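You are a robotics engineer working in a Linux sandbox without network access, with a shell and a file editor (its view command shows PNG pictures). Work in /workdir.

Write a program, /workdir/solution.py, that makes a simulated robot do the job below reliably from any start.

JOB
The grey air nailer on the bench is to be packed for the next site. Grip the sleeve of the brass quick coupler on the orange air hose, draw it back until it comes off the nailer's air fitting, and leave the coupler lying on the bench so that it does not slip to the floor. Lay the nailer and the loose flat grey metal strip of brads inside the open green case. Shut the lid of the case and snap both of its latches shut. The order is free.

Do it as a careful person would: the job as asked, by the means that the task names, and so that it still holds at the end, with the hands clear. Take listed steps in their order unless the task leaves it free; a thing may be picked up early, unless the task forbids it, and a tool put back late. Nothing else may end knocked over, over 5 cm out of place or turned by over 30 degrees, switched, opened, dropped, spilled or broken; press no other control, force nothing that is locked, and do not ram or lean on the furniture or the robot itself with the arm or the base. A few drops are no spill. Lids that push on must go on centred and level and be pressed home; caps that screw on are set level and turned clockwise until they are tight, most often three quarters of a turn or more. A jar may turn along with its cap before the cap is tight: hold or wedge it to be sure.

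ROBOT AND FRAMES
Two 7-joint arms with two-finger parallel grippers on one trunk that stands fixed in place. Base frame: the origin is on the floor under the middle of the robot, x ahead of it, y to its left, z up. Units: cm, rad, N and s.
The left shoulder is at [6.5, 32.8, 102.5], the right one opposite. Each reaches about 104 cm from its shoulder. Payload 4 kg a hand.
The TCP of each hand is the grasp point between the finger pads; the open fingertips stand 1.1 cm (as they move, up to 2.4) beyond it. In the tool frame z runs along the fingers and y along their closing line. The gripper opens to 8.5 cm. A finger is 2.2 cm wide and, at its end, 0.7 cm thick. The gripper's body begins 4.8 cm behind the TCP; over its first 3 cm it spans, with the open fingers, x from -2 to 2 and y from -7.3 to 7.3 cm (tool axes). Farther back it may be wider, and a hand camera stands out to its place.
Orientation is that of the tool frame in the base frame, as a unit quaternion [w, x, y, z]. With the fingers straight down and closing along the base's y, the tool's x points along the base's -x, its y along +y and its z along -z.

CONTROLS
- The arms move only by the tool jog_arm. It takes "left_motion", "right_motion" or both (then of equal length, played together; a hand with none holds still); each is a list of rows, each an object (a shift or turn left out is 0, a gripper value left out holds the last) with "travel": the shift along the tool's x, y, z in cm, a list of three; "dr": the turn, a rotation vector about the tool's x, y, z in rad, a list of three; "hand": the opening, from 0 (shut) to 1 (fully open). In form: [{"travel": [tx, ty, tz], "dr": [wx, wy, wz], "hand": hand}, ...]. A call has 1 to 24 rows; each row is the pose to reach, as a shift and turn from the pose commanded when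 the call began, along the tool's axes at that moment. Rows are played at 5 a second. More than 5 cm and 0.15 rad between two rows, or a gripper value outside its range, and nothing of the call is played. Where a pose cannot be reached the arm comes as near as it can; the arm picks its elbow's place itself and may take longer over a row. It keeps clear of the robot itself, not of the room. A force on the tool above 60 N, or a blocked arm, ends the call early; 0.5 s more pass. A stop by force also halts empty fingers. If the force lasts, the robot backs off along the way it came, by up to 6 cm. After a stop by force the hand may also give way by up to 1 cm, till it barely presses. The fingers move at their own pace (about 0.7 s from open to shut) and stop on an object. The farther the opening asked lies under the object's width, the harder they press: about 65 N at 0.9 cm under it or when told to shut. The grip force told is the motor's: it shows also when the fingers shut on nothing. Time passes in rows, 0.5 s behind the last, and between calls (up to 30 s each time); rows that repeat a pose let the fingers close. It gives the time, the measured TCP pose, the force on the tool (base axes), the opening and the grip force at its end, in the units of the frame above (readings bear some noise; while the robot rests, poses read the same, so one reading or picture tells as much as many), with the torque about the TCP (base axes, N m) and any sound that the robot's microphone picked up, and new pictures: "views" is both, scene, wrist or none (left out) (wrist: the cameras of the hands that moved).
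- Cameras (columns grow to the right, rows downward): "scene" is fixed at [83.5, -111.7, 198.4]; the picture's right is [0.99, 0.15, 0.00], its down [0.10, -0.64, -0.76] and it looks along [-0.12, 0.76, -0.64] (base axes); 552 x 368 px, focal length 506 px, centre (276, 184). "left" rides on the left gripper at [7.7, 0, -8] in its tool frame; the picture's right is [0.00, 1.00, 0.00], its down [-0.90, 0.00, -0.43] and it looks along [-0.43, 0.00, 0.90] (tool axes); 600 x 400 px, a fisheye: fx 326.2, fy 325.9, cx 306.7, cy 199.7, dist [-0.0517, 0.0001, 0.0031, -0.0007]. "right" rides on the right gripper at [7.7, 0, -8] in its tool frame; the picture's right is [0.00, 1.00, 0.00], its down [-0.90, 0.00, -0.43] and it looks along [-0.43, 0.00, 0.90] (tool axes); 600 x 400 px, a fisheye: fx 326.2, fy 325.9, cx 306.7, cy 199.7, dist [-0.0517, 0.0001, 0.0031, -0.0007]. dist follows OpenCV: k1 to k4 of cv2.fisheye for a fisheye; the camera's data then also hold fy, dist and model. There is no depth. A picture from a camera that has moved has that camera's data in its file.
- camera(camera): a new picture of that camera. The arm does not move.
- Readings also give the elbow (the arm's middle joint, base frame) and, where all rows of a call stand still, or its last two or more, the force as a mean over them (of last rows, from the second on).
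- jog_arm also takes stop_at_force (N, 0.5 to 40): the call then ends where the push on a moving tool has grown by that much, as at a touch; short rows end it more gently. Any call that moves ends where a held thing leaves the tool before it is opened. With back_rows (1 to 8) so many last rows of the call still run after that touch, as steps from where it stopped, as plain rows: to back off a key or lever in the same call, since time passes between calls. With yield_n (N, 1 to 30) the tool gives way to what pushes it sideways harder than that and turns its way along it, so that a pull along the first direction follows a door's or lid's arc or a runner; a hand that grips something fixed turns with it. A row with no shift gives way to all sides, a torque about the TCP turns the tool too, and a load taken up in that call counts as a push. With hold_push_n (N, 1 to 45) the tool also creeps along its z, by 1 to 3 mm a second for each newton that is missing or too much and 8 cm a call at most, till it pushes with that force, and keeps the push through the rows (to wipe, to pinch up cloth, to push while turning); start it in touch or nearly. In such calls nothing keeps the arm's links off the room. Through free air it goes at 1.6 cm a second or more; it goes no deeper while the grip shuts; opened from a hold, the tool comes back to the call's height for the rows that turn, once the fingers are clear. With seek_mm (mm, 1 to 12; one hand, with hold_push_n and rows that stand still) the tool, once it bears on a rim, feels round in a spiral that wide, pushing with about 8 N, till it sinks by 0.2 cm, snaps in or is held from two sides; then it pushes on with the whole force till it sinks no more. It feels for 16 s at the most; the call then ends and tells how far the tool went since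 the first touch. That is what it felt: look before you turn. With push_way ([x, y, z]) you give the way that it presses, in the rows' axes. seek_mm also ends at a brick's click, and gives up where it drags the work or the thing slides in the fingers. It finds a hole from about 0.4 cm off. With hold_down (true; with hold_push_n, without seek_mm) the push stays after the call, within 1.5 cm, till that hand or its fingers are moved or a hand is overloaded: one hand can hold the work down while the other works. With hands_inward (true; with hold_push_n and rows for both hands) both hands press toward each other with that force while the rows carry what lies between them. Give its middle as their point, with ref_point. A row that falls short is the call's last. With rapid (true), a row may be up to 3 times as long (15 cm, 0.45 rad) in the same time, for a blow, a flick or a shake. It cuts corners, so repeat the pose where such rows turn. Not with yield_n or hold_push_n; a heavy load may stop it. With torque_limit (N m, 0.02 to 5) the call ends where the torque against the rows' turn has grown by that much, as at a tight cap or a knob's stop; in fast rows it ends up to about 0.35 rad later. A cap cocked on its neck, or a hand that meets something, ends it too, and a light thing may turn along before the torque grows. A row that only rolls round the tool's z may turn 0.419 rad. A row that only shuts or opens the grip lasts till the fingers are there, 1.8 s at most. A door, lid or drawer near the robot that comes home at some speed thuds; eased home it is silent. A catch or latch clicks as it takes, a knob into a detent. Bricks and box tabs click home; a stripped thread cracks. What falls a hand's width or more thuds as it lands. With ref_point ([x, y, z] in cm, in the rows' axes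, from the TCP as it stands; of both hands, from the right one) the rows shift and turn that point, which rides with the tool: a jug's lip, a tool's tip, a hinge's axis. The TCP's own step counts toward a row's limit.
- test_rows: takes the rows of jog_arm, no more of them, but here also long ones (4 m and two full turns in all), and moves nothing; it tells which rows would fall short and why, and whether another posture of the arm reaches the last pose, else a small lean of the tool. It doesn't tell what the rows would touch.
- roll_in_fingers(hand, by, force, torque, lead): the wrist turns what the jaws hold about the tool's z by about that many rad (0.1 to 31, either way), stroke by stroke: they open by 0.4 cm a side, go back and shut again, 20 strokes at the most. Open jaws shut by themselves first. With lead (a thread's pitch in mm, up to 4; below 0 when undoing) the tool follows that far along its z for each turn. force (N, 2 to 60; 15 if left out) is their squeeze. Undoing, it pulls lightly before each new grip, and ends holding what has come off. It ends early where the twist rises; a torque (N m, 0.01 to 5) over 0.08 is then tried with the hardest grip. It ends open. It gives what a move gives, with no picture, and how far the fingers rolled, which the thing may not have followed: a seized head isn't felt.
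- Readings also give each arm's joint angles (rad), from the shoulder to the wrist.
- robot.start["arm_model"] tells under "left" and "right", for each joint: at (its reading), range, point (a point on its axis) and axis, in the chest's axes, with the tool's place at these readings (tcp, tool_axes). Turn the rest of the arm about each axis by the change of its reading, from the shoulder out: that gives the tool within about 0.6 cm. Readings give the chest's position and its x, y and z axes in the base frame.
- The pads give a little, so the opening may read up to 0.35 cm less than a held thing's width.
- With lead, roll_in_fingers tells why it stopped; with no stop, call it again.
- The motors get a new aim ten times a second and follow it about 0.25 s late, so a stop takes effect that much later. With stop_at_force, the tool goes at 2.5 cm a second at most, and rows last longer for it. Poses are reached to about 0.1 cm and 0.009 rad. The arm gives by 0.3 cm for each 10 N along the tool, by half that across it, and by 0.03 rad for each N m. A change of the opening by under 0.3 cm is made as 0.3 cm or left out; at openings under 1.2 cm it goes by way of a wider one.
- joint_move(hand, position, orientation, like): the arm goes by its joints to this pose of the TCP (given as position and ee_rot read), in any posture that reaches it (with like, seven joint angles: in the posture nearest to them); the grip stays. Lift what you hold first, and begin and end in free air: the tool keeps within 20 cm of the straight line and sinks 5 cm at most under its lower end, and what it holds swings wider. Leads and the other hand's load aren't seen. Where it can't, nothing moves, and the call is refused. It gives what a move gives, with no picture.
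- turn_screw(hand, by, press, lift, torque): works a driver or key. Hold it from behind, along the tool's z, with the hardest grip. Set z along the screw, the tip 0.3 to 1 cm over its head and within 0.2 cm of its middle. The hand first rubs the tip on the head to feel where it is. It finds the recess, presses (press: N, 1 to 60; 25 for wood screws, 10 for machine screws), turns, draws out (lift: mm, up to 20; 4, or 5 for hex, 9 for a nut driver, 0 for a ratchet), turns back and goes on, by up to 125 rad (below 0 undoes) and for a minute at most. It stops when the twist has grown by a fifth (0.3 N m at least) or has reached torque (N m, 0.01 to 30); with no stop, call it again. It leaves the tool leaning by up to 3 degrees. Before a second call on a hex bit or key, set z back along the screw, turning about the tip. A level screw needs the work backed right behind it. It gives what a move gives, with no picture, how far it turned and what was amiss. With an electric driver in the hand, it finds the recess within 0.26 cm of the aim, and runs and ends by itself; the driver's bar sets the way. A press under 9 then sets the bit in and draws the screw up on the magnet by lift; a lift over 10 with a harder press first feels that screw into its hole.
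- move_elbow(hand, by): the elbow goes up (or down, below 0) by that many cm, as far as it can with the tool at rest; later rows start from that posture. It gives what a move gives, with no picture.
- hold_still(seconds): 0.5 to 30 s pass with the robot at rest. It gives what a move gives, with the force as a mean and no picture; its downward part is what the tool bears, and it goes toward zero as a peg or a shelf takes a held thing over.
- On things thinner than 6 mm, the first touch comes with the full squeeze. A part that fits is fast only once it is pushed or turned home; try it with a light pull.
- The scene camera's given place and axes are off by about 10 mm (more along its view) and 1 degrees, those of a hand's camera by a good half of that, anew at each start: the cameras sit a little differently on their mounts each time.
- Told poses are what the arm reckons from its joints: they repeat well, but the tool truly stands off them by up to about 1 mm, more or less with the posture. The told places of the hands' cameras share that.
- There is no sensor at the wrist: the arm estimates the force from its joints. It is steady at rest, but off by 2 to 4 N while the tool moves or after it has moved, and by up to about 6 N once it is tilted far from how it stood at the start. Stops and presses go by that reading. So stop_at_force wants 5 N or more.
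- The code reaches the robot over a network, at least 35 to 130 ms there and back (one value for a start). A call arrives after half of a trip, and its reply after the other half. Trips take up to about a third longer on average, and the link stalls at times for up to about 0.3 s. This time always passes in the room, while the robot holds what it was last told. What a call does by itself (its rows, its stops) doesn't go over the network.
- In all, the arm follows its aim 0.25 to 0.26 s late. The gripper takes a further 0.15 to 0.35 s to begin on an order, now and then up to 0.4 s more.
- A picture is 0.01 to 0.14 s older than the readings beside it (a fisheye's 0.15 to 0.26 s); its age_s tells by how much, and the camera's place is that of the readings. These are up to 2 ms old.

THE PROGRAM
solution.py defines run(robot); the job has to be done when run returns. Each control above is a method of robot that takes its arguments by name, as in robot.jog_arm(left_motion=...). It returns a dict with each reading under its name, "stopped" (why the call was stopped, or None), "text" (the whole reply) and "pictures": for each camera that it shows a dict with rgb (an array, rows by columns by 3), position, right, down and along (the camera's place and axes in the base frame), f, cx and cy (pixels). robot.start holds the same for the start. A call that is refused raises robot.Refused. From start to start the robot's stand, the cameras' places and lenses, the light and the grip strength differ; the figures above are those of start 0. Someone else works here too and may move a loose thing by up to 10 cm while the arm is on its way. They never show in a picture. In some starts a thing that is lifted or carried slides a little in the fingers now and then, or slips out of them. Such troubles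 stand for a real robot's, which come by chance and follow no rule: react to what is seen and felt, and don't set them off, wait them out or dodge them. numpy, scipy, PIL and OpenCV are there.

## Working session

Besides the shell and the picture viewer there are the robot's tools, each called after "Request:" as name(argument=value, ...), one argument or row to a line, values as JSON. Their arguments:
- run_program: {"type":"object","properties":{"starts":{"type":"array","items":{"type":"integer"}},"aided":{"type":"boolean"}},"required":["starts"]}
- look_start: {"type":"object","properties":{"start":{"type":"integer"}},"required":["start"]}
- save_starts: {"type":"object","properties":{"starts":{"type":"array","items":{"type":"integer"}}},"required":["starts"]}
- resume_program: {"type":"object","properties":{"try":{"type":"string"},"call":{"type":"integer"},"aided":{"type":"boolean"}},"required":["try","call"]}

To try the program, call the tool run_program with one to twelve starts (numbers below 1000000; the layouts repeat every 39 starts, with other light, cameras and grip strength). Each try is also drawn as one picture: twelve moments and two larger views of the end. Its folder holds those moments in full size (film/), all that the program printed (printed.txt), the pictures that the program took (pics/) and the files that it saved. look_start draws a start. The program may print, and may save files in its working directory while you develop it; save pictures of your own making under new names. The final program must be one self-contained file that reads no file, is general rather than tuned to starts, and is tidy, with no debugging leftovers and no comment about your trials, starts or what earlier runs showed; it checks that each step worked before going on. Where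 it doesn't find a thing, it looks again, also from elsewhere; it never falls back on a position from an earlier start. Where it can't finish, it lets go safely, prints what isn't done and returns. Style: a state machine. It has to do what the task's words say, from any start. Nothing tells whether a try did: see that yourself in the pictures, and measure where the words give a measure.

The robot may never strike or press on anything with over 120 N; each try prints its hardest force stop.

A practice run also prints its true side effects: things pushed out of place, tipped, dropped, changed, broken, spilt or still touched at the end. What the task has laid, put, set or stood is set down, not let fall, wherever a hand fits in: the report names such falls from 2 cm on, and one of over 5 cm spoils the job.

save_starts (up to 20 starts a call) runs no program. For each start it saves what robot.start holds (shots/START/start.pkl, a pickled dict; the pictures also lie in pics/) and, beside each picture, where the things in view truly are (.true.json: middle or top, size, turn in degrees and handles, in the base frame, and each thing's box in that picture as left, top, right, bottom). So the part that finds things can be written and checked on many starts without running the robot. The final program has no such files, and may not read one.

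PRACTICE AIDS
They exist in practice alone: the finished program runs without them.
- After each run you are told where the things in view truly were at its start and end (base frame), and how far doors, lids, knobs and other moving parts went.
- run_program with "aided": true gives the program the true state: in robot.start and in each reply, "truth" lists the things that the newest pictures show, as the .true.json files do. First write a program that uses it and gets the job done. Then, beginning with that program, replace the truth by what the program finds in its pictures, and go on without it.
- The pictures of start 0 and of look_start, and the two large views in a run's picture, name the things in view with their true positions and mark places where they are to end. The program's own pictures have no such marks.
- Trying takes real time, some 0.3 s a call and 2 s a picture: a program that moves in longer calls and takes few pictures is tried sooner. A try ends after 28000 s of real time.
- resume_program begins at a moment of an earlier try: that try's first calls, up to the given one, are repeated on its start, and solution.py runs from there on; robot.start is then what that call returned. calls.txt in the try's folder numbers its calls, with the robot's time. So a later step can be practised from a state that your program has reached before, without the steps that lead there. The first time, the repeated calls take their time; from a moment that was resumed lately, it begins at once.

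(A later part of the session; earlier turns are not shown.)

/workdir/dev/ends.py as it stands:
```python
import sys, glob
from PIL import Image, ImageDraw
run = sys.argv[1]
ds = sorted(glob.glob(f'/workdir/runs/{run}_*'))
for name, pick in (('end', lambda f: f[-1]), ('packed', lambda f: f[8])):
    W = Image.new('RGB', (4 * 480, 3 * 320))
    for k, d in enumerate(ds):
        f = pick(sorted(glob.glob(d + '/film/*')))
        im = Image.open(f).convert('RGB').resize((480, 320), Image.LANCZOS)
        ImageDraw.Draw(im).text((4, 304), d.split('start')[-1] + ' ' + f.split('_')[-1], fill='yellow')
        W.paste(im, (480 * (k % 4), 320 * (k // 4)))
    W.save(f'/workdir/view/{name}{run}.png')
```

View /workdir/view/end038.png

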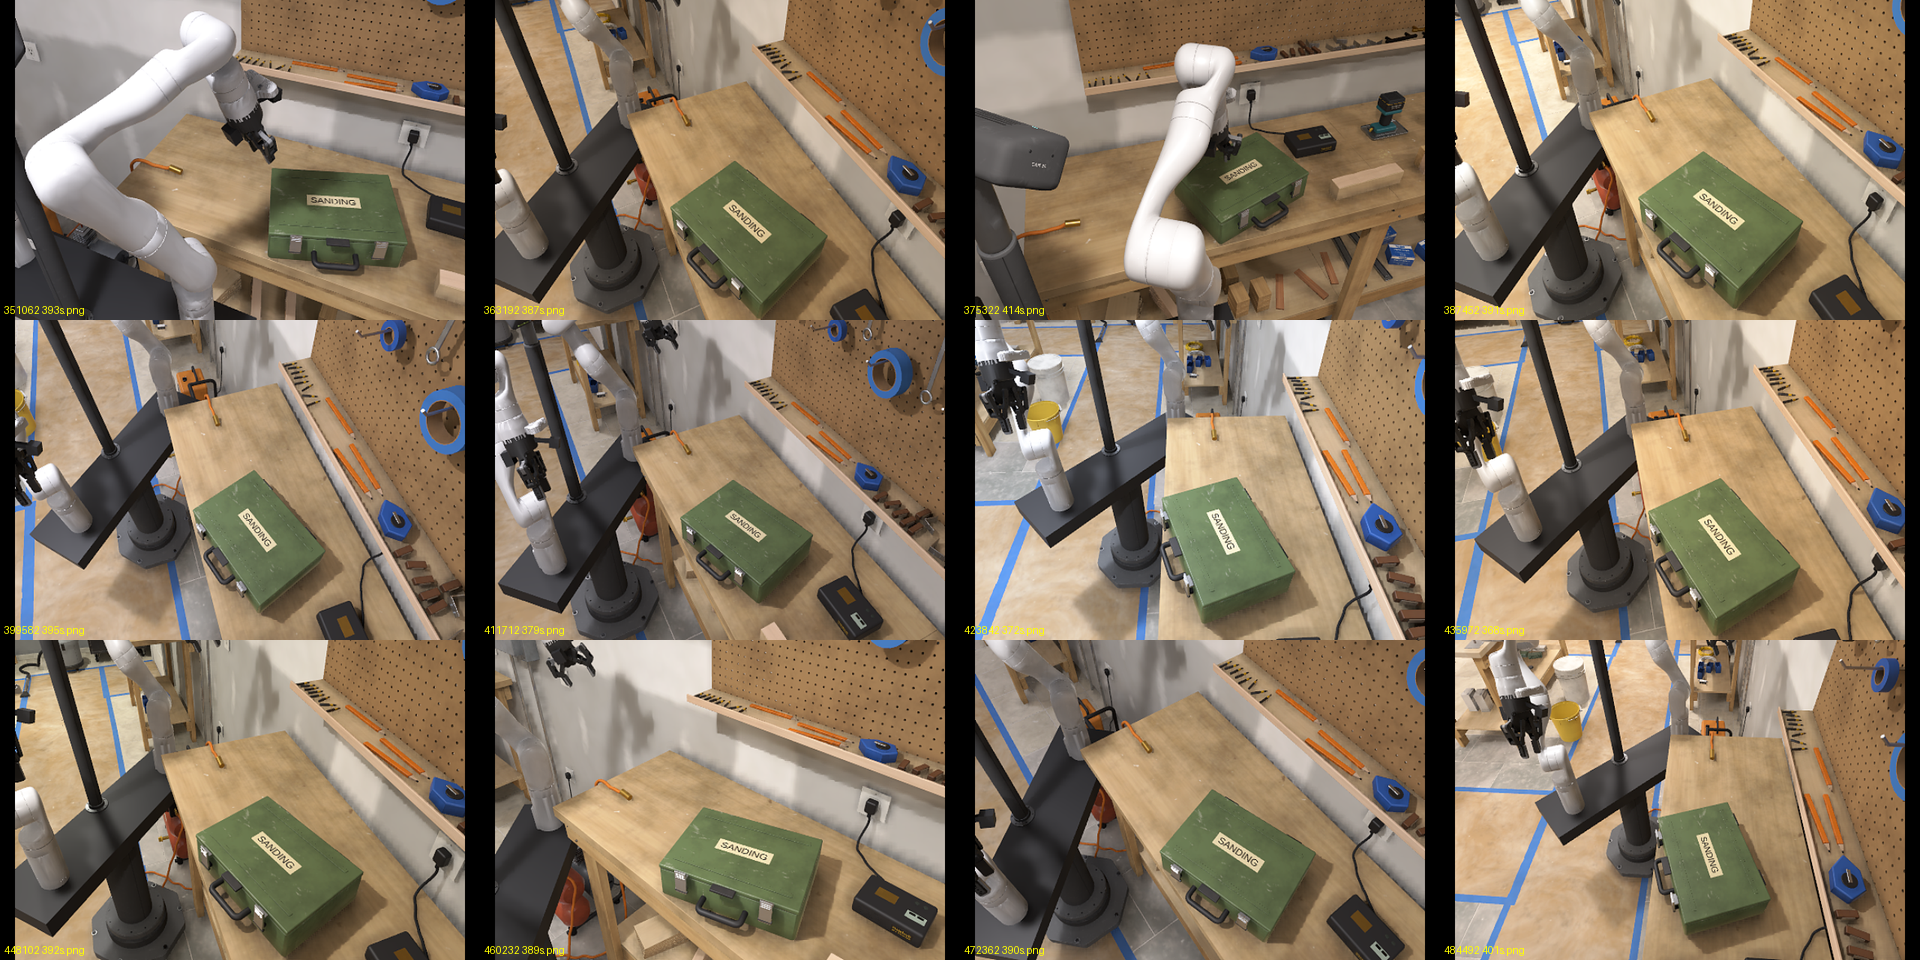

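View /workdir/view/packed038.png

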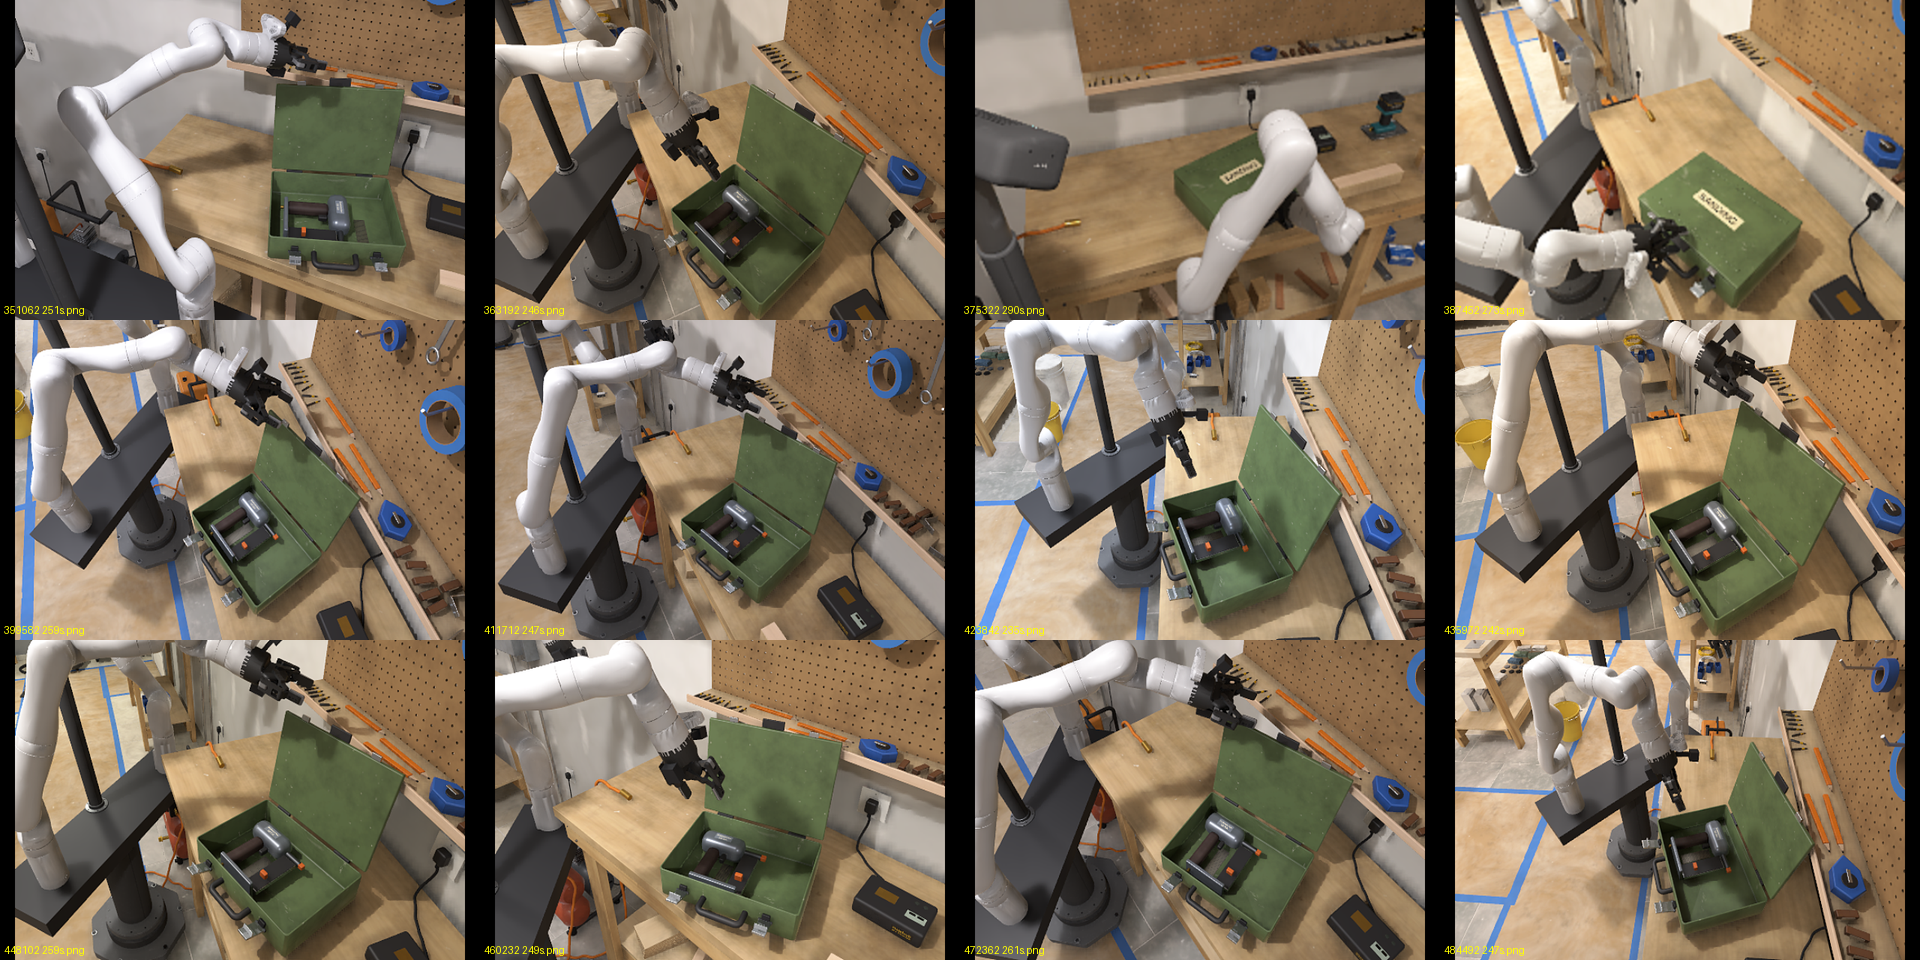

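Request:
run_program(
  starts=[496622,508752,520882,533012,545115,557245,569375,581505,593635,605765,617895,630025],
)

```text
start 496622: the program ran to its end; ended at 421 s after 249 calls; force stops 0; side effects: none; picture: runs/039_start496622/film.png
truly, at the start (base frame, cm): air hose coupler middle [41.0, 21.9, 93.0], turned -135.0 degrees; brad nailer middle [46.9, 10.3, 93.0], turned -135.0 degrees; sanding case middle [73.7, -17.9, 94.2], turned -27.0 degrees; brad strip middle [29.0, 12.0, 90.1], turned 135.0 degrees; sanding case lid middle [82.3, -1.1, 111.7], turned to 100.0 degrees (shut 0.0, open 100.0); sanding case latch middle [57.8, -25.5, 95.7], turned to 70.0 degrees (shut 0.0, open 70.0); sanding case latch middle [77.0, -35.3, 95.7], turned to 70.0 degrees (shut 0.0, open 70.0); driver bit middle [64.4, 33.5, 121.5], turned 46.0 degrees; driver bit middle [66.4, 32.7, 121.5], turned 34.0 degrees; driver bit middle [68.1, 31.0, 121.5], turned 43.0 degrees; nailer magazine cover middle [41.4, 7.0, 93.8], slid to 0.0 (shut 0.0, open 12.5); nailer trigger middle [49.2, 9.2, 93.0], slid to -0.0 (shut 0.0, open 0.7); driver bit middle [69.9, 29.4, 121.5], turned 40.0 degrees; driver bit middle [71.0, 27.1, 121.5], turned 42.0 degrees; driver bit middle [73.5, 25.9, 121.5], turned 64.0 degrees; nailer safety nose middle [45.3, -1.4, 93.0], slid to -0.0 (shut 0.0, open 0.7)
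truly, at the end (base frame, cm): air hose coupler middle [38.0, 24.5, 91.4], turned -135.0 degrees; sanding case middle [73.8, -17.9, 94.2], turned -27.0 degrees; sanding case lid middle [75.0, -15.6, 99.2], turned to -0.0 degrees (shut 0.0, open 100.0); sanding case latch middle [58.8, -23.6, 98.3], turned to 0.0 degrees (shut 0.0, open 70.0); sanding case latch middle [78.1, -33.4, 98.3], turned to 0.0 degrees (shut 0.0, open 70.0); driver bit middle [64.4, 33.5, 121.5], turned 46.0 degrees; driver bit middle [66.4, 32.7, 121.5], turned 34.0 degrees
truly, parts that move: sanding case lid turns from 0 (shut) to 100 (open) degrees: 100 at the start, -0 to 100 on the way, -0 at the end; sanding case latch turns from 0 (shut) to 70 (open) degrees: 70 at the start, 2.1 to 70 on the way, 2.1 at the end; sanding case latch turns from 0 (shut) to 70 (open) degrees: 70 at the start, 4.4 to 70 on the way, 4.4 at the end; nailer magazine cover slides from 0 (shut) to 125 (open) mm: 0 at the start, 0 to 0 on the way, 0 at the end; nailer trigger slides from 0 (shut) to 7 (open) mm: -0 at the start, -0 to -0 on the way, -0 at the end; nailer safety nose slides from 0 (shut) to 7 (open) mm: -0 at the start, -0 to -0 on the way, -0 at the end; sanding case latch turns from 0 (shut) to 70 (open) degrees: 0 at the start, 0 to 0 on the way, 0 at the end; sanding case latch turns from 0 (shut) to 70 (open) degrees: 4.4 at the start, -0 to 4.4 on the way, 0 at the end
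the nailer is packed

start 508752: the program ran to its end; ended at 381 s after 229 calls; force stops 0; side effects: none; picture: runs/039_start508752/film.png
truly, at the start (base frame, cm): air hose coupler middle [41.0, 21.9, 93.0], turned -135.0 degrees; brad nailer middle [46.9, 10.3, 93.0], turned -135.0 degrees; sanding case middle [73.7, -17.9, 94.2], turned -27.0 degrees; brad strip middle [29.0, 12.0, 90.1], turned 135.0 degrees; sanding case lid middle [82.3, -1.1, 111.7], turned to 100.0 degrees (shut 0.0, open 100.0); sanding case latch middle [57.8, -25.5, 95.7], turned to 70.0 degrees (shut 0.0, open 70.0); sanding case latch middle [77.0, -35.3, 95.7], turned to 70.0 degrees (shut 0.0, open 70.0); driver bit middle [64.4, 33.5, 121.5], turned 46.0 degrees; driver bit middle [66.4, 32.7, 121.5], turned 34.0 degrees; driver bit middle [68.1, 31.0, 121.5], turned 43.0 degrees; nailer magazine cover middle [41.4, 7.0, 93.8], slid to 0.0 (shut 0.0, open 12.5); nailer trigger middle [49.2, 9.2, 93.0], slid to -0.0 (shut 0.0, open 0.7); driver bit middle [69.9, 29.4, 121.5], turned 40.0 degrees; driver bit middle [71.0, 27.1, 121.5], turned 42.0 degrees; driver bit middle [73.5, 25.9, 121.5], turned 64.0 degrees; nailer safety nose middle [45.3, -1.4, 93.0], slid to -0.0 (shut 0.0, open 0.7)
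truly, at the end (base frame, cm): air hose coupler middle [38.1, 24.4, 91.4], turned -135.0 degrees; sanding case middle [73.9, -17.8, 94.2], turned -27.0 degrees; sanding case lid middle [75.1, -15.5, 99.2], turned to -0.0 degrees (shut 0.0, open 100.0); sanding case latch middle [58.9, -23.4, 98.3], turned to 0.0 degrees (shut 0.0, open 70.0); sanding case latch middle [78.1, -33.3, 98.3], turned to 0.0 degrees (shut 0.0, open 70.0); driver bit middle [64.4, 33.5, 121.5], turned 46.0 degrees; driver bit middle [66.4, 32.7, 121.5], turned 34.0 degrees
truly, parts that move: sanding case lid turns from 0 (shut) to 100 (open) degrees: 100 at the start, -0 to 100 on the way, -0 at the end; sanding case latch turns from 0 (shut) to 70 (open) degrees: 70 at the start, 2 to 70 on the way, 2 at the end; sanding case latch turns from 0 (shut) to 70 (open) degrees: 70 at the start, 70 to 70 on the way, 70 at the end; nailer magazine cover slides from 0 (shut) to 125 (open) mm: 0 at the start, 0 to 0 on the way, 0 at the end; nailer trigger slides from 0 (shut) to 7 (open) mm: -0 at the start, -0 to -0 on the way, -0 at the end; nailer safety nose slides from 0 (shut) to 7 (open) mm: -0 at the start, -0 to -0 on the way, -0 at the end; sanding case latch turns from 0 (shut) to 70 (open) degrees: -0 at the start, -0 to -0 on the way, 0 at the end; sanding case latch turns from 0 (shut) to 70 (open) degrees: 70 at the start, 0 to 70 on the way, 0 at the end
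the nailer is packed

start 520882: the program ran to its end; ended at 383 s after 235 calls; force stops 0; side effects: none; picture: runs/039_start520882/film.png
truly, at the start (base frame, cm): air hose coupler middle [41.0, 21.9, 93.0], turned -135.0 degrees; brad nailer middle [46.9, 10.3, 93.0], turned -135.0 degrees; sanding case middle [73.7, -17.9, 94.2], turned -27.0 degrees; brad strip middle [29.0, 12.0, 90.1], turned 135.0 degrees; sanding case lid middle [82.3, -1.1, 111.7], turned to 100.0 degrees (shut 0.0, open 100.0); sanding case latch middle [57.8, -25.5, 95.7], turned to 70.0 degrees (shut 0.0, open 70.0); sanding case latch middle [77.0, -35.3, 95.7], turned to 70.0 degrees (shut 0.0, open 70.0); driver bit middle [64.4, 33.5, 121.5], turned 46.0 degrees; driver bit middle [66.4, 32.7, 121.5], turned 34.0 degrees; driver bit middle [68.1, 31.0, 121.5], turned 43.0 degrees; nailer magazine cover middle [41.4, 7.0, 93.8], slid to 0.0 (shut 0.0, open 12.5); nailer trigger middle [49.2, 9.2, 93.0], slid to -0.0 (shut 0.0, open 0.7); driver bit middle [69.9, 29.4, 121.5], turned 40.0 degrees; driver bit middle [71.0, 27.1, 121.5], turned 42.0 degrees; driver bit middle [73.5, 25.9, 121.5], turned 64.0 degrees; nailer safety nose middle [45.3, -1.4, 93.0], slid to -0.0 (shut 0.0, open 0.7)
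truly, at the end (base frame, cm): air hose coupler middle [38.1, 24.3, 91.4], turned -136.0 degrees; sanding case middle [73.8, -17.8, 94.2], turned -27.0 degrees; sanding case lid middle [75.0, -15.6, 99.2], turned to -0.0 degrees (shut 0.0, open 100.0); sanding case latch middle [58.8, -23.5, 98.3], turned to 0.0 degrees (shut 0.0, open 70.0); sanding case latch middle [78.1, -33.3, 98.3], turned to 0.0 degrees (shut 0.0, open 70.0); driver bit middle [64.4, 33.5, 121.5], turned 46.0 degrees; driver bit middle [66.4, 32.7, 121.5], turned 34.0 degrees
truly, parts that move: sanding case lid turns from 0 (shut) to 100 (open) degrees: 100 at the start, -0 to 100 on the way, -0 at the end; sanding case latch turns from 0 (shut) to 70 (open) degrees: 70 at the start, 70 to 70 on the way, 70 at the end; sanding case latch turns from 0 (shut) to 70 (open) degrees: 70 at the start, 70 to 70 on the way, 70 at the end; nailer magazine cover slides from 0 (shut) to 125 (open) mm: 0 at the start, 0 to 0 on the way, 0 at the end; nailer trigger slides from 0 (shut) to 7 (open) mm: -0 at the start, -0 to -0 on the way, -0 at the end; nailer safety nose slides from 0 (shut) to 7 (open) mm: -0 at the start, -0 to -0 on the way, -0 at the end; sanding case latch turns from 0 (shut) to 70 (open) degrees: 3.8 at the start, -0 to 4.4 on the way, 0 at the end; sanding case latch turns from 0 (shut) to 70 (open) degrees: 70 at the start, 0 to 70 on the way, 0 at the end
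the nailer is packed

start 533012: the program ran to its end; ended at 407 s after 229 calls; force stops 0; side effects: none; picture: runs/039_start533012/film.png
truly, at the start (base frame, cm): air hose coupler middle [41.0, 21.9, 93.0], turned -135.0 degrees; brad nailer middle [46.9, 10.3, 93.0], turned -135.0 degrees; sanding case middle [73.7, -17.9, 94.2], turned -27.0 degrees; brad strip middle [29.0, 12.0, 90.1], turned 135.0 degrees; sanding case lid middle [82.3, -1.1, 111.7], turned to 100.0 degrees (shut 0.0, open 100.0); sanding case latch middle [57.8, -25.5, 95.7], turned to 70.0 degrees (shut 0.0, open 70.0); sanding case latch middle [77.0, -35.3, 95.7], turned to 70.0 degrees (shut 0.0, open 70.0); driver bit middle [64.4, 33.5, 121.5], turned 46.0 degrees; driver bit middle [66.4, 32.7, 121.5], turned 34.0 degrees; driver bit middle [68.1, 31.0, 121.5], turned 43.0 degrees; nailer magazine cover middle [41.4, 7.0, 93.8], slid to 0.0 (shut 0.0, open 12.5); nailer trigger middle [49.2, 9.2, 93.0], slid to -0.0 (shut 0.0, open 0.7); driver bit middle [69.9, 29.4, 121.5], turned 40.0 degrees; driver bit middle [71.0, 27.1, 121.5], turned 42.0 degrees; driver bit middle [73.5, 25.9, 121.5], turned 64.0 degrees; nailer safety nose middle [45.3, -1.4, 93.0], slid to -0.0 (shut 0.0, open 0.7)
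truly, at the end (base frame, cm): air hose coupler middle [37.9, 24.3, 91.4], turned -136.0 degrees; brad nailer middle [69.8, -13.0, 93.4], turned -27.0 degrees; sanding case middle [74.0, -17.7, 94.2], turned -27.0 degrees; sanding case lid middle [75.1, -15.5, 99.2], turned to -0.0 degrees (shut 0.0, open 100.0); sanding case latch middle [59.0, -23.5, 98.3], turned to 0.0 degrees (shut 0.0, open 70.0); sanding case latch middle [78.3, -33.2, 98.3], turned to 0.0 degrees (shut 0.0, open 70.0); driver bit middle [64.4, 33.5, 121.5], turned 46.0 degrees; driver bit middle [66.4, 32.7, 121.5], turned 34.0 degrees
truly, parts that move: sanding case lid turns from 0 (shut) to 100 (open) degrees: 100 at the start, -0 to 100 on the way, -0 at the end; sanding case latch turns from 0 (shut) to 70 (open) degrees: 70 at the start, 70 to 70 on the way, 70 at the end; sanding case latch turns from 0 (shut) to 70 (open) degrees: 70 at the start, 70 to 70 on the way, 70 at the end; nailer magazine cover slides from 0 (shut) to 125 (open) mm: 0 at the start, 0 to 0 on the way, 0 at the end; nailer trigger slides from 0 (shut) to 7 (open) mm: -0 at the start, -0 to -0 on the way, -0 at the end; nailer safety nose slides from 0 (shut) to 7 (open) mm: -0 at the start, -0 to -0 on the way, -0 at the end; sanding case latch turns from 0 (shut) to 70 (open) degrees: 3.7 at the start, -0 to 4.3 on the way, 0 at the end; sanding case latch turns from 0 (shut) to 70 (open) degrees: 70 at the start, 70 to 70 on the way, 70 at the end
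the nailer is packed

start 545115: the program ran to its end; ended at 373 s after 234 calls; force stops 0; side effects: none; picture: runs/039_start545115/film.png
truly, at the start (base frame, cm): air hose coupler middle [44.6, 25.4, 93.0], turned -135.0 degrees; brad nailer middle [50.5, 13.9, 93.0], turned -135.0 degrees; sanding case middle [77.3, -14.4, 94.2], turned -27.0 degrees; brad strip middle [32.5, 15.6, 90.1], turned 135.0 degrees; sanding case lid middle [85.8, 2.4, 111.7], turned to 100.0 degrees (shut 0.0, open 100.0); sanding case latch middle [61.3, -21.9, 95.7], turned to 70.0 degrees (shut 0.0, open 70.0); sanding case latch middle [80.6, -31.7, 95.7], turned to 70.0 degrees (shut 0.0, open 70.0); nailer magazine cover middle [44.9, 10.5, 93.8], slid to 0.0 (shut 0.0, open 12.5); driver bit middle [67.9, 37.0, 121.5], turned 46.0 degrees; nailer trigger middle [52.7, 12.7, 93.0], slid to -0.0 (shut 0.0, open 0.7); driver bit middle [69.9, 36.2, 121.5], turned 34.0 degrees; driver bit middle [71.6, 34.6, 121.5], turned 43.0 degrees; driver bit middle [73.4, 32.9, 121.5], turned 40.0 degrees; driver bit middle [74.5, 30.6, 121.5], turned 42.0 degrees; nailer safety nose middle [48.8, 2.1, 93.0], slid to -0.0 (shut 0.0, open 0.7); driver bit middle [77.0, 29.5, 121.5], turned 64.0 degrees
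truly, at the end (base frame, cm): air hose coupler middle [41.8, 28.0, 91.4], turned -135.0 degrees; brad nailer middle [73.1, -9.6, 93.4], turned -27.0 degrees; sanding case middle [77.6, -14.0, 94.2], turned -27.0 degrees; sanding case lid middle [78.8, -11.8, 99.2], turned to -0.0 degrees (shut 0.0, open 100.0); sanding case latch middle [62.6, -19.7, 98.3], turned to 0.0 degrees (shut 0.0, open 70.0); sanding case latch middle [81.8, -29.5, 98.3], turned to 0.0 degrees (shut 0.0, open 70.0); driver bit middle [67.9, 37.0, 121.5], turned 46.0 degrees
truly, parts that move: sanding case lid turns from 0 (shut) to 100 (open) degrees: 100 at the start, -0 to 100 on the way, -0 at the end; sanding case latch turns from 0 (shut) to 70 (open) degrees: 70 at the start, 70 to 70 on the way, 70 at the end; sanding case latch turns from 0 (shut) to 70 (open) degrees: 70 at the start, 70 to 70 on the way, 70 at the end; nailer magazine cover slides from 0 (shut) to 125 (open) mm: 0 at the start, 0 to 0 on the way, 0 at the end; nailer trigger slides from 0 (shut) to 7 (open) mm: -0 at the start, -0 to -0 on the way, -0 at the end; nailer safety nose slides from 0 (shut) to 7 (open) mm: -0 at the start, -0 to -0 on the way, -0 at the end; sanding case latch turns from 0 (shut) to 70 (open) degrees: 4 at the start, 3.9 to 4.4 on the way, 4.1 at the end; sanding case latch turns from 0 (shut) to 70 (open) degrees: 3.8 at the start, 3.6 to 3.8 on the way, 3.6 at the end
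the nailer is packed

start 557245: the program ran to its end; ended at 393 s after 228 calls; force stops 0; side effects: none; picture: runs/039_start557245/film.png
truly, at the start (base frame, cm): air hose coupler middle [44.5, -8.5, 93.0], turned -180.0 degrees; brad nailer middle [40.5, -20.9, 93.0], turned -180.0 degrees; sanding case middle [39.5, -59.8, 94.2], turned -72.0 degrees; brad strip middle [29.0, -7.0, 90.1], turned 90.0 degrees; sanding case lid middle [57.4, -54.0, 111.7], turned to 100.0 degrees (shut 0.0, open 100.0); sanding case latch middle [22.9, -53.9, 95.7], turned to 70.0 degrees (shut 0.0, open 70.0); sanding case latch middle [29.5, -74.4, 95.7], turned to 70.0 degrees (shut 0.0, open 70.0); nailer safety nose middle [31.0, -28.0, 93.0], slid to -0.0 (shut 0.0, open 0.7); nailer trigger middle [41.2, -23.3, 93.0], slid to -0.0 (shut 0.0, open 0.7); nailer magazine cover middle [34.2, -19.4, 93.8], slid to 0.0 (shut 0.0, open 12.5); driver bit middle [69.3, -35.4, 121.5], turned 7.0 degrees; driver bit middle [69.4, -32.3, 121.5], turned -24.0 degrees; driver bit middle [69.3, -26.1, 121.5], turned -3.0 degrees; driver bit middle [70.3, -28.6, 121.5], turned 19.0 degrees; driver bit middle [70.2, -23.6, 121.5], turned -5.0 degrees; driver bit middle [70.1, -21.2, 121.5], turned -2.0 degrees
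truly, at the end (base frame, cm): air hose coupler middle [44.3, -4.7, 91.4], turned -180.0 degrees; brad nailer middle [39.8, -54.8, 93.4], turned -162.0 degrees; sanding case middle [39.6, -59.8, 94.2], turned -72.0 degrees; sanding case lid middle [42.0, -59.0, 99.2], turned to -0.0 degrees (shut 0.0, open 100.0); sanding case latch middle [24.9, -53.3, 98.3], turned to 0.0 degrees (shut 0.0, open 70.0); sanding case latch middle [31.7, -73.8, 98.3], turned to 0.0 degrees (shut 0.0, open 70.0)
truly, parts that move: sanding case lid turns from 0 (shut) to 100 (open) degrees: 100 at the start, -0 to 100 on the way, -0 at the end; sanding case latch turns from 0 (shut) to 70 (open) degrees: 70 at the start, 0 to 70 on the way, 0 at the end; sanding case latch turns from 0 (shut) to 70 (open) degrees: 70 at the start, 1.2 to 70 on the way, 1.2 at the end; nailer safety nose slides from 0 (shut) to 7 (open) mm: -0 at the start, -0 to -0 on the way, -0 at the end; nailer trigger slides from 0 (shut) to 7 (open) mm: -0 at the start, -0 to -0 on the way, -0 at the end; nailer magazine cover slides from 0 (shut) to 125 (open) mm: 0 at the start, 0 to 0 on the way, 0 at the end; sanding case latch turns from 0 (shut) to 70 (open) degrees: 0 at the start, 0 to 0 on the way, 0 at the end; sanding case latch turns from 0 (shut) to 70 (open) degrees: -0 at the start, -0 to -0 on the way, -0 at the end
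the nailer is packed

start 569375: the program ran to its end; ended at 398 s after 232 calls; force stops 0; side effects: none; picture: runs/039_start569375/film.png
truly, at the start (base frame, cm): air hose coupler middle [41.0, 21.9, 93.0], turned -135.0 degrees; brad nailer middle [46.9, 10.3, 93.0], turned -135.0 degrees; sanding case middle [73.7, -17.9, 94.2], turned -27.0 degrees; brad strip middle [29.0, 12.0, 90.1], turned 135.0 degrees; sanding case lid middle [82.3, -1.1, 111.7], turned to 100.0 degrees (shut 0.0, open 100.0); sanding case latch middle [57.8, -25.5, 95.7], turned to 70.0 degrees (shut 0.0, open 70.0); sanding case latch middle [77.0, -35.3, 95.7], turned to 70.0 degrees (shut 0.0, open 70.0); driver bit middle [64.4, 33.5, 121.5], turned 46.0 degrees; driver bit middle [66.4, 32.7, 121.5], turned 34.0 degrees; driver bit middle [68.1, 31.0, 121.5], turned 43.0 degrees; nailer magazine cover middle [41.4, 7.0, 93.8], slid to 0.0 (shut 0.0, open 12.5); nailer trigger middle [49.2, 9.2, 93.0], slid to -0.0 (shut 0.0, open 0.7); driver bit middle [69.9, 29.4, 121.5], turned 40.0 degrees; driver bit middle [71.0, 27.1, 121.5], turned 42.0 degrees; driver bit middle [73.5, 25.9, 121.5], turned 64.0 degrees; nailer safety nose middle [45.3, -1.4, 93.0], slid to -0.0 (shut 0.0, open 0.7)
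truly, at the end (base frame, cm): air hose coupler middle [38.1, 24.4, 91.4], turned -135.0 degrees; brad nailer middle [69.4, -13.4, 93.4], turned -27.0 degrees; sanding case middle [73.8, -17.8, 94.2], turned -27.0 degrees; sanding case lid middle [75.0, -15.6, 99.2], turned to -0.0 degrees (shut 0.0, open 100.0); sanding case latch middle [58.8, -23.5, 98.3], turned to 0.0 degrees (shut 0.0, open 70.0); sanding case latch middle [78.0, -33.3, 98.3], turned to 0.0 degrees (shut 0.0, open 70.0); driver bit middle [64.4, 33.5, 121.5], turned 46.0 degrees; driver bit middle [66.4, 32.7, 121.5], turned 34.0 degrees
truly, parts that move: sanding case lid turns from 0 (shut) to 100 (open) degrees: 100 at the start, -0 to 100 on the way, -0 at the end; sanding case latch turns from 0 (shut) to 70 (open) degrees: 70 at the start, 2.4 to 70 on the way, 2.4 at the end; sanding case latch turns from 0 (shut) to 70 (open) degrees: 70 at the start, 70 to 70 on the way, 70 at the end; nailer magazine cover slides from 0 (shut) to 125 (open) mm: 0 at the start, 0 to 0 on the way, 0 at the end; nailer trigger slides from 0 (shut) to 7 (open) mm: -0 at the start, -0 to -0 on the way, -0 at the end; nailer safety nose slides from 0 (shut) to 7 (open) mm: -0 at the start, -0 to -0 on the way, -0 at the end; sanding case latch turns from 0 (shut) to 70 (open) degrees: -0 at the start, -0 to -0 on the way, 0 at the end; sanding case latch turns from 0 (shut) to 70 (open) degrees: 70 at the start, 0 to 70 on the way, 0 at the end
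the nailer is packed

start 581505: the program ran to its end; ended at 482 s after 278 calls; force stops 0; side effects: none; picture: runs/039_start581505/film.png
truly, at the start (base frame, cm): air hose coupler middle [44.5, -8.5, 93.0], turned -180.0 degrees; brad nailer middle [40.5, -20.9, 93.0], turned -180.0 degrees; sanding case middle [39.5, -59.8, 94.2], turned -72.0 degrees; brad strip middle [29.0, -7.0, 90.1], turned 90.0 degrees; sanding case lid middle [57.4, -54.0, 111.7], turned to 100.0 degrees (shut 0.0, open 100.0); sanding case latch middle [22.9, -53.9, 95.7], turned to 70.0 degrees (shut 0.0, open 70.0); sanding case latch middle [29.5, -74.4, 95.7], turned to 70.0 degrees (shut 0.0, open 70.0); nailer safety nose middle [31.0, -28.0, 93.0], slid to -0.0 (shut 0.0, open 0.7); nailer trigger middle [41.2, -23.3, 93.0], slid to -0.0 (shut 0.0, open 0.7); nailer magazine cover middle [34.2, -19.4, 93.8], slid to 0.0 (shut 0.0, open 12.5); driver bit middle [69.3, -35.4, 121.5], turned 7.0 degrees; driver bit middle [69.4, -32.3, 121.5], turned -24.0 degrees; driver bit middle [69.3, -26.1, 121.5], turned -3.0 degrees; driver bit middle [70.3, -28.6, 121.5], turned 19.0 degrees; driver bit middle [70.2, -23.6, 121.5], turned -5.0 degrees; driver bit middle [70.1, -21.2, 121.5], turned -2.0 degrees
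truly, at the end (base frame, cm): air hose coupler middle [44.0, -4.7, 91.4], turned -180.0 degrees; brad nailer middle [39.5, -53.4, 93.4], turned -72.0 degrees; sanding case middle [39.5, -59.8, 94.2], turned -72.0 degrees; sanding case lid middle [41.9, -59.0, 99.2], turned to -0.0 degrees (shut 0.0, open 100.0); sanding case latch middle [24.8, -53.2, 98.3], turned to 0.0 degrees (shut 0.0, open 70.0); sanding case latch middle [31.5, -73.8, 98.3], turned to 0.0 degrees (shut 0.0, open 70.0)
truly, parts that move: sanding case lid turns from 0 (shut) to 100 (open) degrees: 100 at the start, -0 to 100 on the way, -0 at the end; sanding case latch turns from 0 (shut) to 70 (open) degrees: 70 at the start, 0 to 70 on the way, 0 at the end; sanding case latch turns from 0 (shut) to 70 (open) degrees: 70 at the start, 0 to 70 on the way, 0 at the end; nailer safety nose slides from 0 (shut) to 7 (open) mm: -0 at the start, -0 to -0 on the way, -0 at the end; nailer trigger slides from 0 (shut) to 7 (open) mm: -0 at the start, -0 to -0 on the way, -0 at the end; nailer magazine cover slides from 0 (shut) to 125 (open) mm: 0 at the start, 0 to 0 on the way, 0 at the end
stow_nailer: the nailer hangs askew in the fingers
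stow_nailer: the nailer hangs askew in the fingers
the nailer is packed

start 593635: the program ran to its end; ended at 378 s after 227 calls; force stops 0; side effects: none; picture: runs/039_start593635/film.png
truly, at the start (base frame, cm): air hose coupler middle [41.0, 21.9, 93.0], turned -135.0 degrees; brad nailer middle [46.9, 10.3, 93.0], turned -135.0 degrees; sanding case middle [73.7, -17.9, 94.2], turned -27.0 degrees; brad strip middle [29.0, 12.0, 90.1], turned 135.0 degrees; sanding case lid middle [82.3, -1.1, 111.7], turned to 100.0 degrees (shut 0.0, open 100.0); sanding case latch middle [57.8, -25.5, 95.7], turned to 70.0 degrees (shut 0.0, open 70.0); sanding case latch middle [77.0, -35.3, 95.7], turned to 70.0 degrees (shut 0.0, open 70.0); driver bit middle [64.4, 33.5, 121.5], turned 46.0 degrees; driver bit middle [66.4, 32.7, 121.5], turned 34.0 degrees; driver bit middle [68.1, 31.0, 121.5], turned 43.0 degrees; nailer magazine cover middle [41.4, 7.0, 93.8], slid to 0.0 (shut 0.0, open 12.5); nailer trigger middle [49.2, 9.2, 93.0], slid to -0.0 (shut 0.0, open 0.7); driver bit middle [69.9, 29.4, 121.5], turned 40.0 degrees; driver bit middle [71.0, 27.1, 121.5], turned 42.0 degrees; driver bit middle [73.5, 25.9, 121.5], turned 64.0 degrees; nailer safety nose middle [45.3, -1.4, 93.0], slid to -0.0 (shut 0.0, open 0.7)
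truly, at the end (base frame, cm): air hose coupler middle [38.1, 24.5, 91.4], turned -135.0 degrees; brad nailer middle [69.7, -13.2, 93.4], turned -27.0 degrees; sanding case middle [73.8, -17.8, 94.2], turned -27.0 degrees; sanding case lid middle [75.0, -15.6, 99.2], turned to -0.0 degrees (shut 0.0, open 100.0); sanding case latch middle [58.8, -23.5, 98.3], turned to 0.0 degrees (shut 0.0, open 70.0); sanding case latch middle [78.0, -33.3, 98.3], turned to 0.0 degrees (shut 0.0, open 70.0); driver bit middle [64.4, 33.5, 121.5], turned 46.0 degrees; driver bit middle [66.4, 32.7, 121.5], turned 34.0 degrees
truly, parts that move: sanding case lid turns from 0 (shut) to 100 (open) degrees: 100 at the start, -0 to 100 on the way, -0 at the end; sanding case latch turns from 0 (shut) to 70 (open) degrees: 70 at the start, 70 to 70 on the way, 70 at the end; sanding case latch turns from 0 (shut) to 70 (open) degrees: 70 at the start, 70 to 70 on the way, 70 at the end; nailer magazine cover slides from 0 (shut) to 125 (open) mm: 0 at the start, 0 to 0 on the way, 0 at the end; nailer trigger slides from 0 (shut) to 7 (open) mm: -0 at the start, -0 to -0 on the way, -0 at the end; nailer safety nose slides from 0 (shut) to 7 (open) mm: -0 at the start, -0 to -0 on the way, -0 at the end; sanding case latch turns from 0 (shut) to 70 (open) degrees: 4 at the start, -0 to 4.4 on the way, 0 at the end; sanding case latch turns from 0 (shut) to 70 (open) degrees: 70 at the start, 0 to 70 on the way, 0 at the end
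the nailer is packed

start 605765: the program ran to its end; ended at 428 s after 247 calls; force stops 0; side effects: none; picture: runs/039_start605765/film.png
truly, at the start (base frame, cm): air hose coupler middle [44.5, -8.5, 93.0], turned -180.0 degrees; brad nailer middle [40.5, -20.9, 93.0], turned -180.0 degrees; sanding case middle [39.5, -59.8, 94.2], turned -72.0 degrees; brad strip middle [29.0, -7.0, 90.1], turned 90.0 degrees; sanding case lid middle [57.4, -54.0, 111.7], turned to 100.0 degrees (shut 0.0, open 100.0); sanding case latch middle [22.9, -53.9, 95.7], turned to 70.0 degrees (shut 0.0, open 70.0); sanding case latch middle [29.5, -74.4, 95.7], turned to 70.0 degrees (shut 0.0, open 70.0); nailer safety nose middle [31.0, -28.0, 93.0], slid to -0.0 (shut 0.0, open 0.7); nailer trigger middle [41.2, -23.3, 93.0], slid to -0.0 (shut 0.0, open 0.7); nailer magazine cover middle [34.2, -19.4, 93.8], slid to 0.0 (shut 0.0, open 12.5); carpenter pencil middle [74.4, -43.4, 121.6], turned -88.0 degrees; carpenter pencil middle [68.5, -61.7, 121.6], turned -84.0 degrees
truly, at the end (base frame, cm): air hose coupler middle [44.3, -4.6, 91.4], turned -180.0 degrees; brad nailer middle [40.2, -54.5, 93.4], turned -162.0 degrees; sanding case middle [39.5, -59.8, 94.2], turned -72.0 degrees; sanding case lid middle [41.9, -59.0, 99.2], turned to -0.0 degrees (shut 0.0, open 100.0); sanding case latch middle [24.9, -53.2, 98.3], turned to 0.0 degrees (shut 0.0, open 70.0); sanding case latch middle [31.5, -73.7, 98.3], turned to 0.0 degrees (shut 0.0, open 70.0)
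truly, parts that move: sanding case lid turns from 0 (shut) to 100 (open) degrees: 100 at the start, -0 to 100 on the way, -0 at the end; sanding case latch turns from 0 (shut) to 70 (open) degrees: 70 at the start, 4 to 70 on the way, 4 at the end; sanding case latch turns from 0 (shut) to 70 (open) degrees: 70 at the start, 0 to 70 on the way, 0 at the end; nailer safety nose slides from 0 (shut) to 7 (open) mm: -0 at the start, -0 to -0 on the way, -0 at the end; nailer trigger slides from 0 (shut) to 7 (open) mm: -0 at the start, -0 to -0 on the way, -0 at the end; nailer magazine cover slides from 0 (shut) to 125 (open) mm: 0 at the start, 0 to 0 on the way, 0 at the end; sanding case latch turns from 0 (shut) to 70 (open) degrees: 70 at the start, 70 to 70 on the way, 70 at the end; sanding case latch turns from 0 (shut) to 70 (open) degrees: -0 at the start, -0 to -0 on the way, -0 at the end
the nailer is packed

start 617895: the program ran to its end; ended at 389 s after 237 calls; force stops 0; side effects: none; picture: runs/039_start617895/film.png
truly, at the start (base frame, cm): air hose coupler middle [41.0, 21.9, 93.0], turned -135.0 degrees; brad nailer middle [46.9, 10.3, 93.0], turned -135.0 degrees; sanding case middle [73.7, -17.9, 94.2], turned -27.0 degrees; brad strip middle [29.0, 12.0, 90.1], turned 135.0 degrees; sanding case lid middle [82.3, -1.1, 111.7], turned to 100.0 degrees (shut 0.0, open 100.0); sanding case latch middle [57.8, -25.5, 95.7], turned to 70.0 degrees (shut 0.0, open 70.0); sanding case latch middle [77.0, -35.3, 95.7], turned to 70.0 degrees (shut 0.0, open 70.0); driver bit middle [64.4, 33.5, 121.5], turned 46.0 degrees; driver bit middle [66.4, 32.7, 121.5], turned 34.0 degrees; driver bit middle [68.1, 31.0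, 121.5], turned 43.0 degrees; nailer magazine cover middle [41.4, 7.0, 93.8], slid to 0.0 (shut 0.0, open 12.5); nailer trigger middle [49.2, 9.2, 93.0], slid to -0.0 (shut 0.0, open 0.7); driver bit middle [69.9, 29.4, 121.5], turned 40.0 degrees; driver bit middle [71.0, 27.1, 121.5], turned 42.0 degrees; driver bit middle [73.5, 25.9, 121.5], turned 64.0 degrees; nailer safety nose middle [45.3, -1.4, 93.0], slid to -0.0 (shut 0.0, open 0.7)
truly, at the end (base frame, cm): air hose coupler middle [38.1, 24.5, 91.4], turned -135.0 degrees; sanding case middle [73.8, -17.9, 94.2], turned -27.0 degrees; sanding case lid middle [74.9, -15.6, 99.2], turned to -0.0 degrees (shut 0.0, open 100.0); sanding case latch middle [58.8, -23.6, 98.3], turned to 0.0 degrees (shut 0.0, open 70.0); sanding case latch middle [78.0, -33.4, 98.3], turned to 0.0 degrees (shut 0.0, open 70.0); driver bit middle [64.4, 33.5, 121.5], turned 46.0 degrees; driver bit middle [66.4, 32.7, 121.5], turned 34.0 degrees
truly, parts that move: sanding case lid turns from 0 (shut) to 100 (open) degrees: 100 at the start, -0 to 100 on the way, -0 at the end; sanding case latch turns from 0 (shut) to 70 (open) degrees: 70 at the start, -0 to 70 on the way, 0 at the end; sanding case latch turns from 0 (shut) to 70 (open) degrees: 70 at the start, 4 to 70 on the way, 4.4 at the end; nailer magazine cover slides from 0 (shut) to 125 (open) mm: 0 at the start, 0 to 0 on the way, 0 at the end; nailer trigger slides from 0 (shut) to 7 (open) mm: -0 at the start, -0 to -0 on the way, -0 at the end; nailer safety nose slides from 0 (shut) to 7 (open) mm: -0 at the start, -0 to -0 on the way, -0 at the end; sanding case latch turns from 0 (shut) to 70 (open) degrees: 0 at the start, 0 to 0 on the way, 0 at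 the end; sanding case latch turns from 0 (shut) to 70 (open) degrees: -0 at the start, -0 to -0 on the way, 0 at the end
the nailer is packed

start 630025: the program ran to its end; ended at 391 s after 221 calls; force stops 0; side effects: none; picture: runs/039_start630025/film.png
truly, at the start (base frame, cm): air hose coupler middle [44.5, -8.5, 93.0], turned -180.0 degrees; brad nailer middle [40.5, -20.9, 93.0], turned -180.0 degrees; sanding case middle [39.5, -59.8, 94.2], turned -72.0 degrees; brad strip middle [29.0, -7.0, 90.1], turned 90.0 degrees; sanding case lid middle [57.4, -54.0, 111.7], turned to 100.0 degrees (shut 0.0, open 100.0); sanding case latch middle [22.9, -53.9, 95.7], turned to 70.0 degrees (shut 0.0, open 70.0); sanding case latch middle [29.5, -74.4, 95.7], turned to 70.0 degrees (shut 0.0, open 70.0); nailer safety nose middle [31.0, -28.0, 93.0], slid to -0.0 (shut 0.0, open 0.7); nailer trigger middle [41.2, -23.3, 93.0], slid to -0.0 (shut 0.0, open 0.7); nailer magazine cover middle [34.2, -19.4, 93.8], slid to 0.0 (shut 0.0, open 12.5); carpenter pencil middle [74.4, -43.4, 121.6], turned -88.0 degrees; carpenter pencil middle [68.5, -61.7, 121.6], turned -84.0 degrees
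truly, at the end (base frame, cm): air hose coupler middle [44.2, -4.6, 91.4], turned -180.0 degrees; brad nailer middle [40.3, -55.2, 93.4], turned -162.0 degrees; sanding case middle [39.7, -59.8, 94.2], turned -72.0 degrees; sanding case lid middle [42.1, -59.0, 99.2], turned to -0.0 degrees (shut 0.0, open 100.0); sanding case latch middle [25.1, -53.2, 98.3], turned to 0.0 degrees (shut 0.0, open 70.0); sanding case latch middle [31.7, -73.7, 98.3], turned to 0.0 degrees (shut 0.0, open 70.0)
truly, parts that move: sanding case lid turns from 0 (shut) to 100 (open) degrees: 100 at the start, -0 to 100 on the way, -0 at the end; sanding case latch turns from 0 (shut) to 70 (open) degrees: 70 at the start, 70 to 70 on the way, 70 at the end; sanding case latch turns from 0 (shut) to 70 (open) degrees: 70 at the start, 70 to 70 on the way, 70 at the end; nailer safety nose slides from 0 (shut) to 7 (open) mm: -0 at the start, -0 to -0 on the way, -0 at the end; nailer trigger slides from 0 (shut) to 7 (open) mm: -0 at the start, -0 to -0 on the way, -0 at the end; nailer magazine cover slides from 0 (shut) to 125 (open) mm: 0 at the start, 0 to 0 on the way, 0 at the end; sanding case latch turns from 0 (shut) to 70 (open) degrees: 70 at the start, 70 to 70 on the way, 70 at the end; sanding case latch turns from 0 (shut) to 70 (open) degrees: 3.8 at the start, -0 to 4.4 on the way, 0 at the end
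the nailer is packed
```

```bash
cd /workdir && python3 dev/ends.py 039; ls runs/039_start581505/pics | grep png | tr '\n' ' '; echo; sed -n 118,182p runs/039_start581505/calls.txt | tr '\n' ';'; echo; ls runs/039_start545115/pics | grep png | tail -8 | tr '\n' ' '; echo; tail -45 runs/039_start545115/calls.txt | tr '\n' ';'
```

```text
000_left.png 000_right.png 000_scene.png 002_scene.png 008_right.png 012_right.png 016_right.png 020_right.png 024_right.png 028_right.png 049_right.png 053_right.png 069_right.png 074_right.png 086_right.png 088_scene.png 092_right.png 101_right.png 103_scene.png 109_right.png 117_right.png 122_right.png 140_left.png 144_scene.png 148_right.png 150_scene.png 160_right.png 164_right.png 169_right.png 172_scene.png 176_right.png 178_scene.png 188_right.png 192_right.png 197_right.png 200_scene.png 204_right.png 206_scene.png 208_scene.png 215_right.png 220_right.png 222_scene.png 224_scene.png 228_right.png 230_scene.png 239_scene.png 244_right.png 246_scene.png 248_scene.png 251_right.png 253_scene.png 261_right.png 264_scene.png 276_right.png 279_scene.png 288_right.png 290_scene.png 310_left.png 
118 227.2 s camera;119 228.5 s jog_arm;120 231.3 s jog_arm;121 232.4 s hold_still;122 232.5 s camera;123 233.6 s hold_still;124 233.8 s camera;125 239.7 s jog_arm;126 241.1 s jog_arm;127 243.3 s jog_arm;128 245.5 s jog_arm;129 247.7 s jog_arm;130 250.0 s joint_move;131 251.6 s jog_arm;132 252.7 s hold_still;133 252.8 s camera;134 255.7 s joint_move;135 257.3 s jog_arm;136 258.4 s hold_still;137 258.5 s camera;138 262.5 s jog_arm;139 264.9 s jog_arm;140 266.1 s hold_still;141 266.2 s camera;142 268.1 s jog_arm;143 269.2 s hold_still;144 269.3 s camera;145 270.5 s jog_arm;146 272.5 s jog_arm;147 273.6 s hold_still;148 273.8 s camera;149 274.9 s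 hold_still;150 275.0 s camera;151 280.7 s jog_arm;152 282.1 s jog_arm;153 284.3 s jog_arm;154 286.5 s jog_arm;155 288.7 s jog_arm;156 291.0 s joint_move;157 292.6 s jog_arm;158 293.8 s hold_still;159 293.9 s camera;160 296.7 s joint_move;161 298.1 s jog_arm;162 299.2 s hold_still;163 299.3 s camera;164 303.3 s jog_arm;165 305.7 s jog_arm;166 306.8 s hold_still;167 306.9 s camera;168 308.6 s jog_arm;169 309.6 s hold_still;170 309.8 s camera;171 310.8 s jog_arm;172 315.0 s jog_arm;173 316.2 s hold_still;174 316.3 s camera;175 317.4 s hold_still;176 317.5 s camera;177 318.6 s hold_still;178 318.7 s camera;179 322.1 s jog_arm;180 325.7 s jog_arm;181 328.3 s jog_arm;182 330.5 s jog_arm;
196_scene.png 206_right.png 208_scene.png 228_right.png 230_scene.png 240_right.png 242_scene.png 262_left.png 
190 311.1 s jog_arm;191 311.9 s jog_arm;192 312.6 s jog_arm;193 313.4 s jog_arm;194 314.8 s jog_arm;195 315.9 s jog_arm;196 317.1 s jog_arm;197 319.9 s joint_move;198 322.4 s joint_move;199 323.4 s hold_still;200 323.5 s camera;201 324.6 s hold_still;202 324.6 s camera;203 326.7 s jog_arm;204 328.0 s jog_arm;205 333.4 s jog_arm;206 334.7 s jog_arm;207 336.8 s joint_move;208 340.5 s joint_move;209 342.3 s jog_arm;210 343.3 s hold_still;211 343.4 s camera;212 344.4 s hold_still;213 344.4 s camera;214 345.8 s jog_arm;215 348.1 s jog_arm;216 348.8 s jog_arm;217 349.6 s jog_arm;218 350.3 s jog_arm;219 351.6 s jog_arm;220 352.3 s jog_arm;221 353.0 s jog_arm;222 354.3 s jog_arm;223 356.5 s jog_arm;224 357.2 s jog_arm;225 358.4 s jog_arm;226 359.5 s jog_arm;227 364.1 s joint_move;228 365.4 s joint_move;229 367.3 s joint_move;230 368.9 s jog_arm;231 369.9 s hold_still;232 370.0 s camera;233 371.8 s joint_move;234 373.2 s joint_move;
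```

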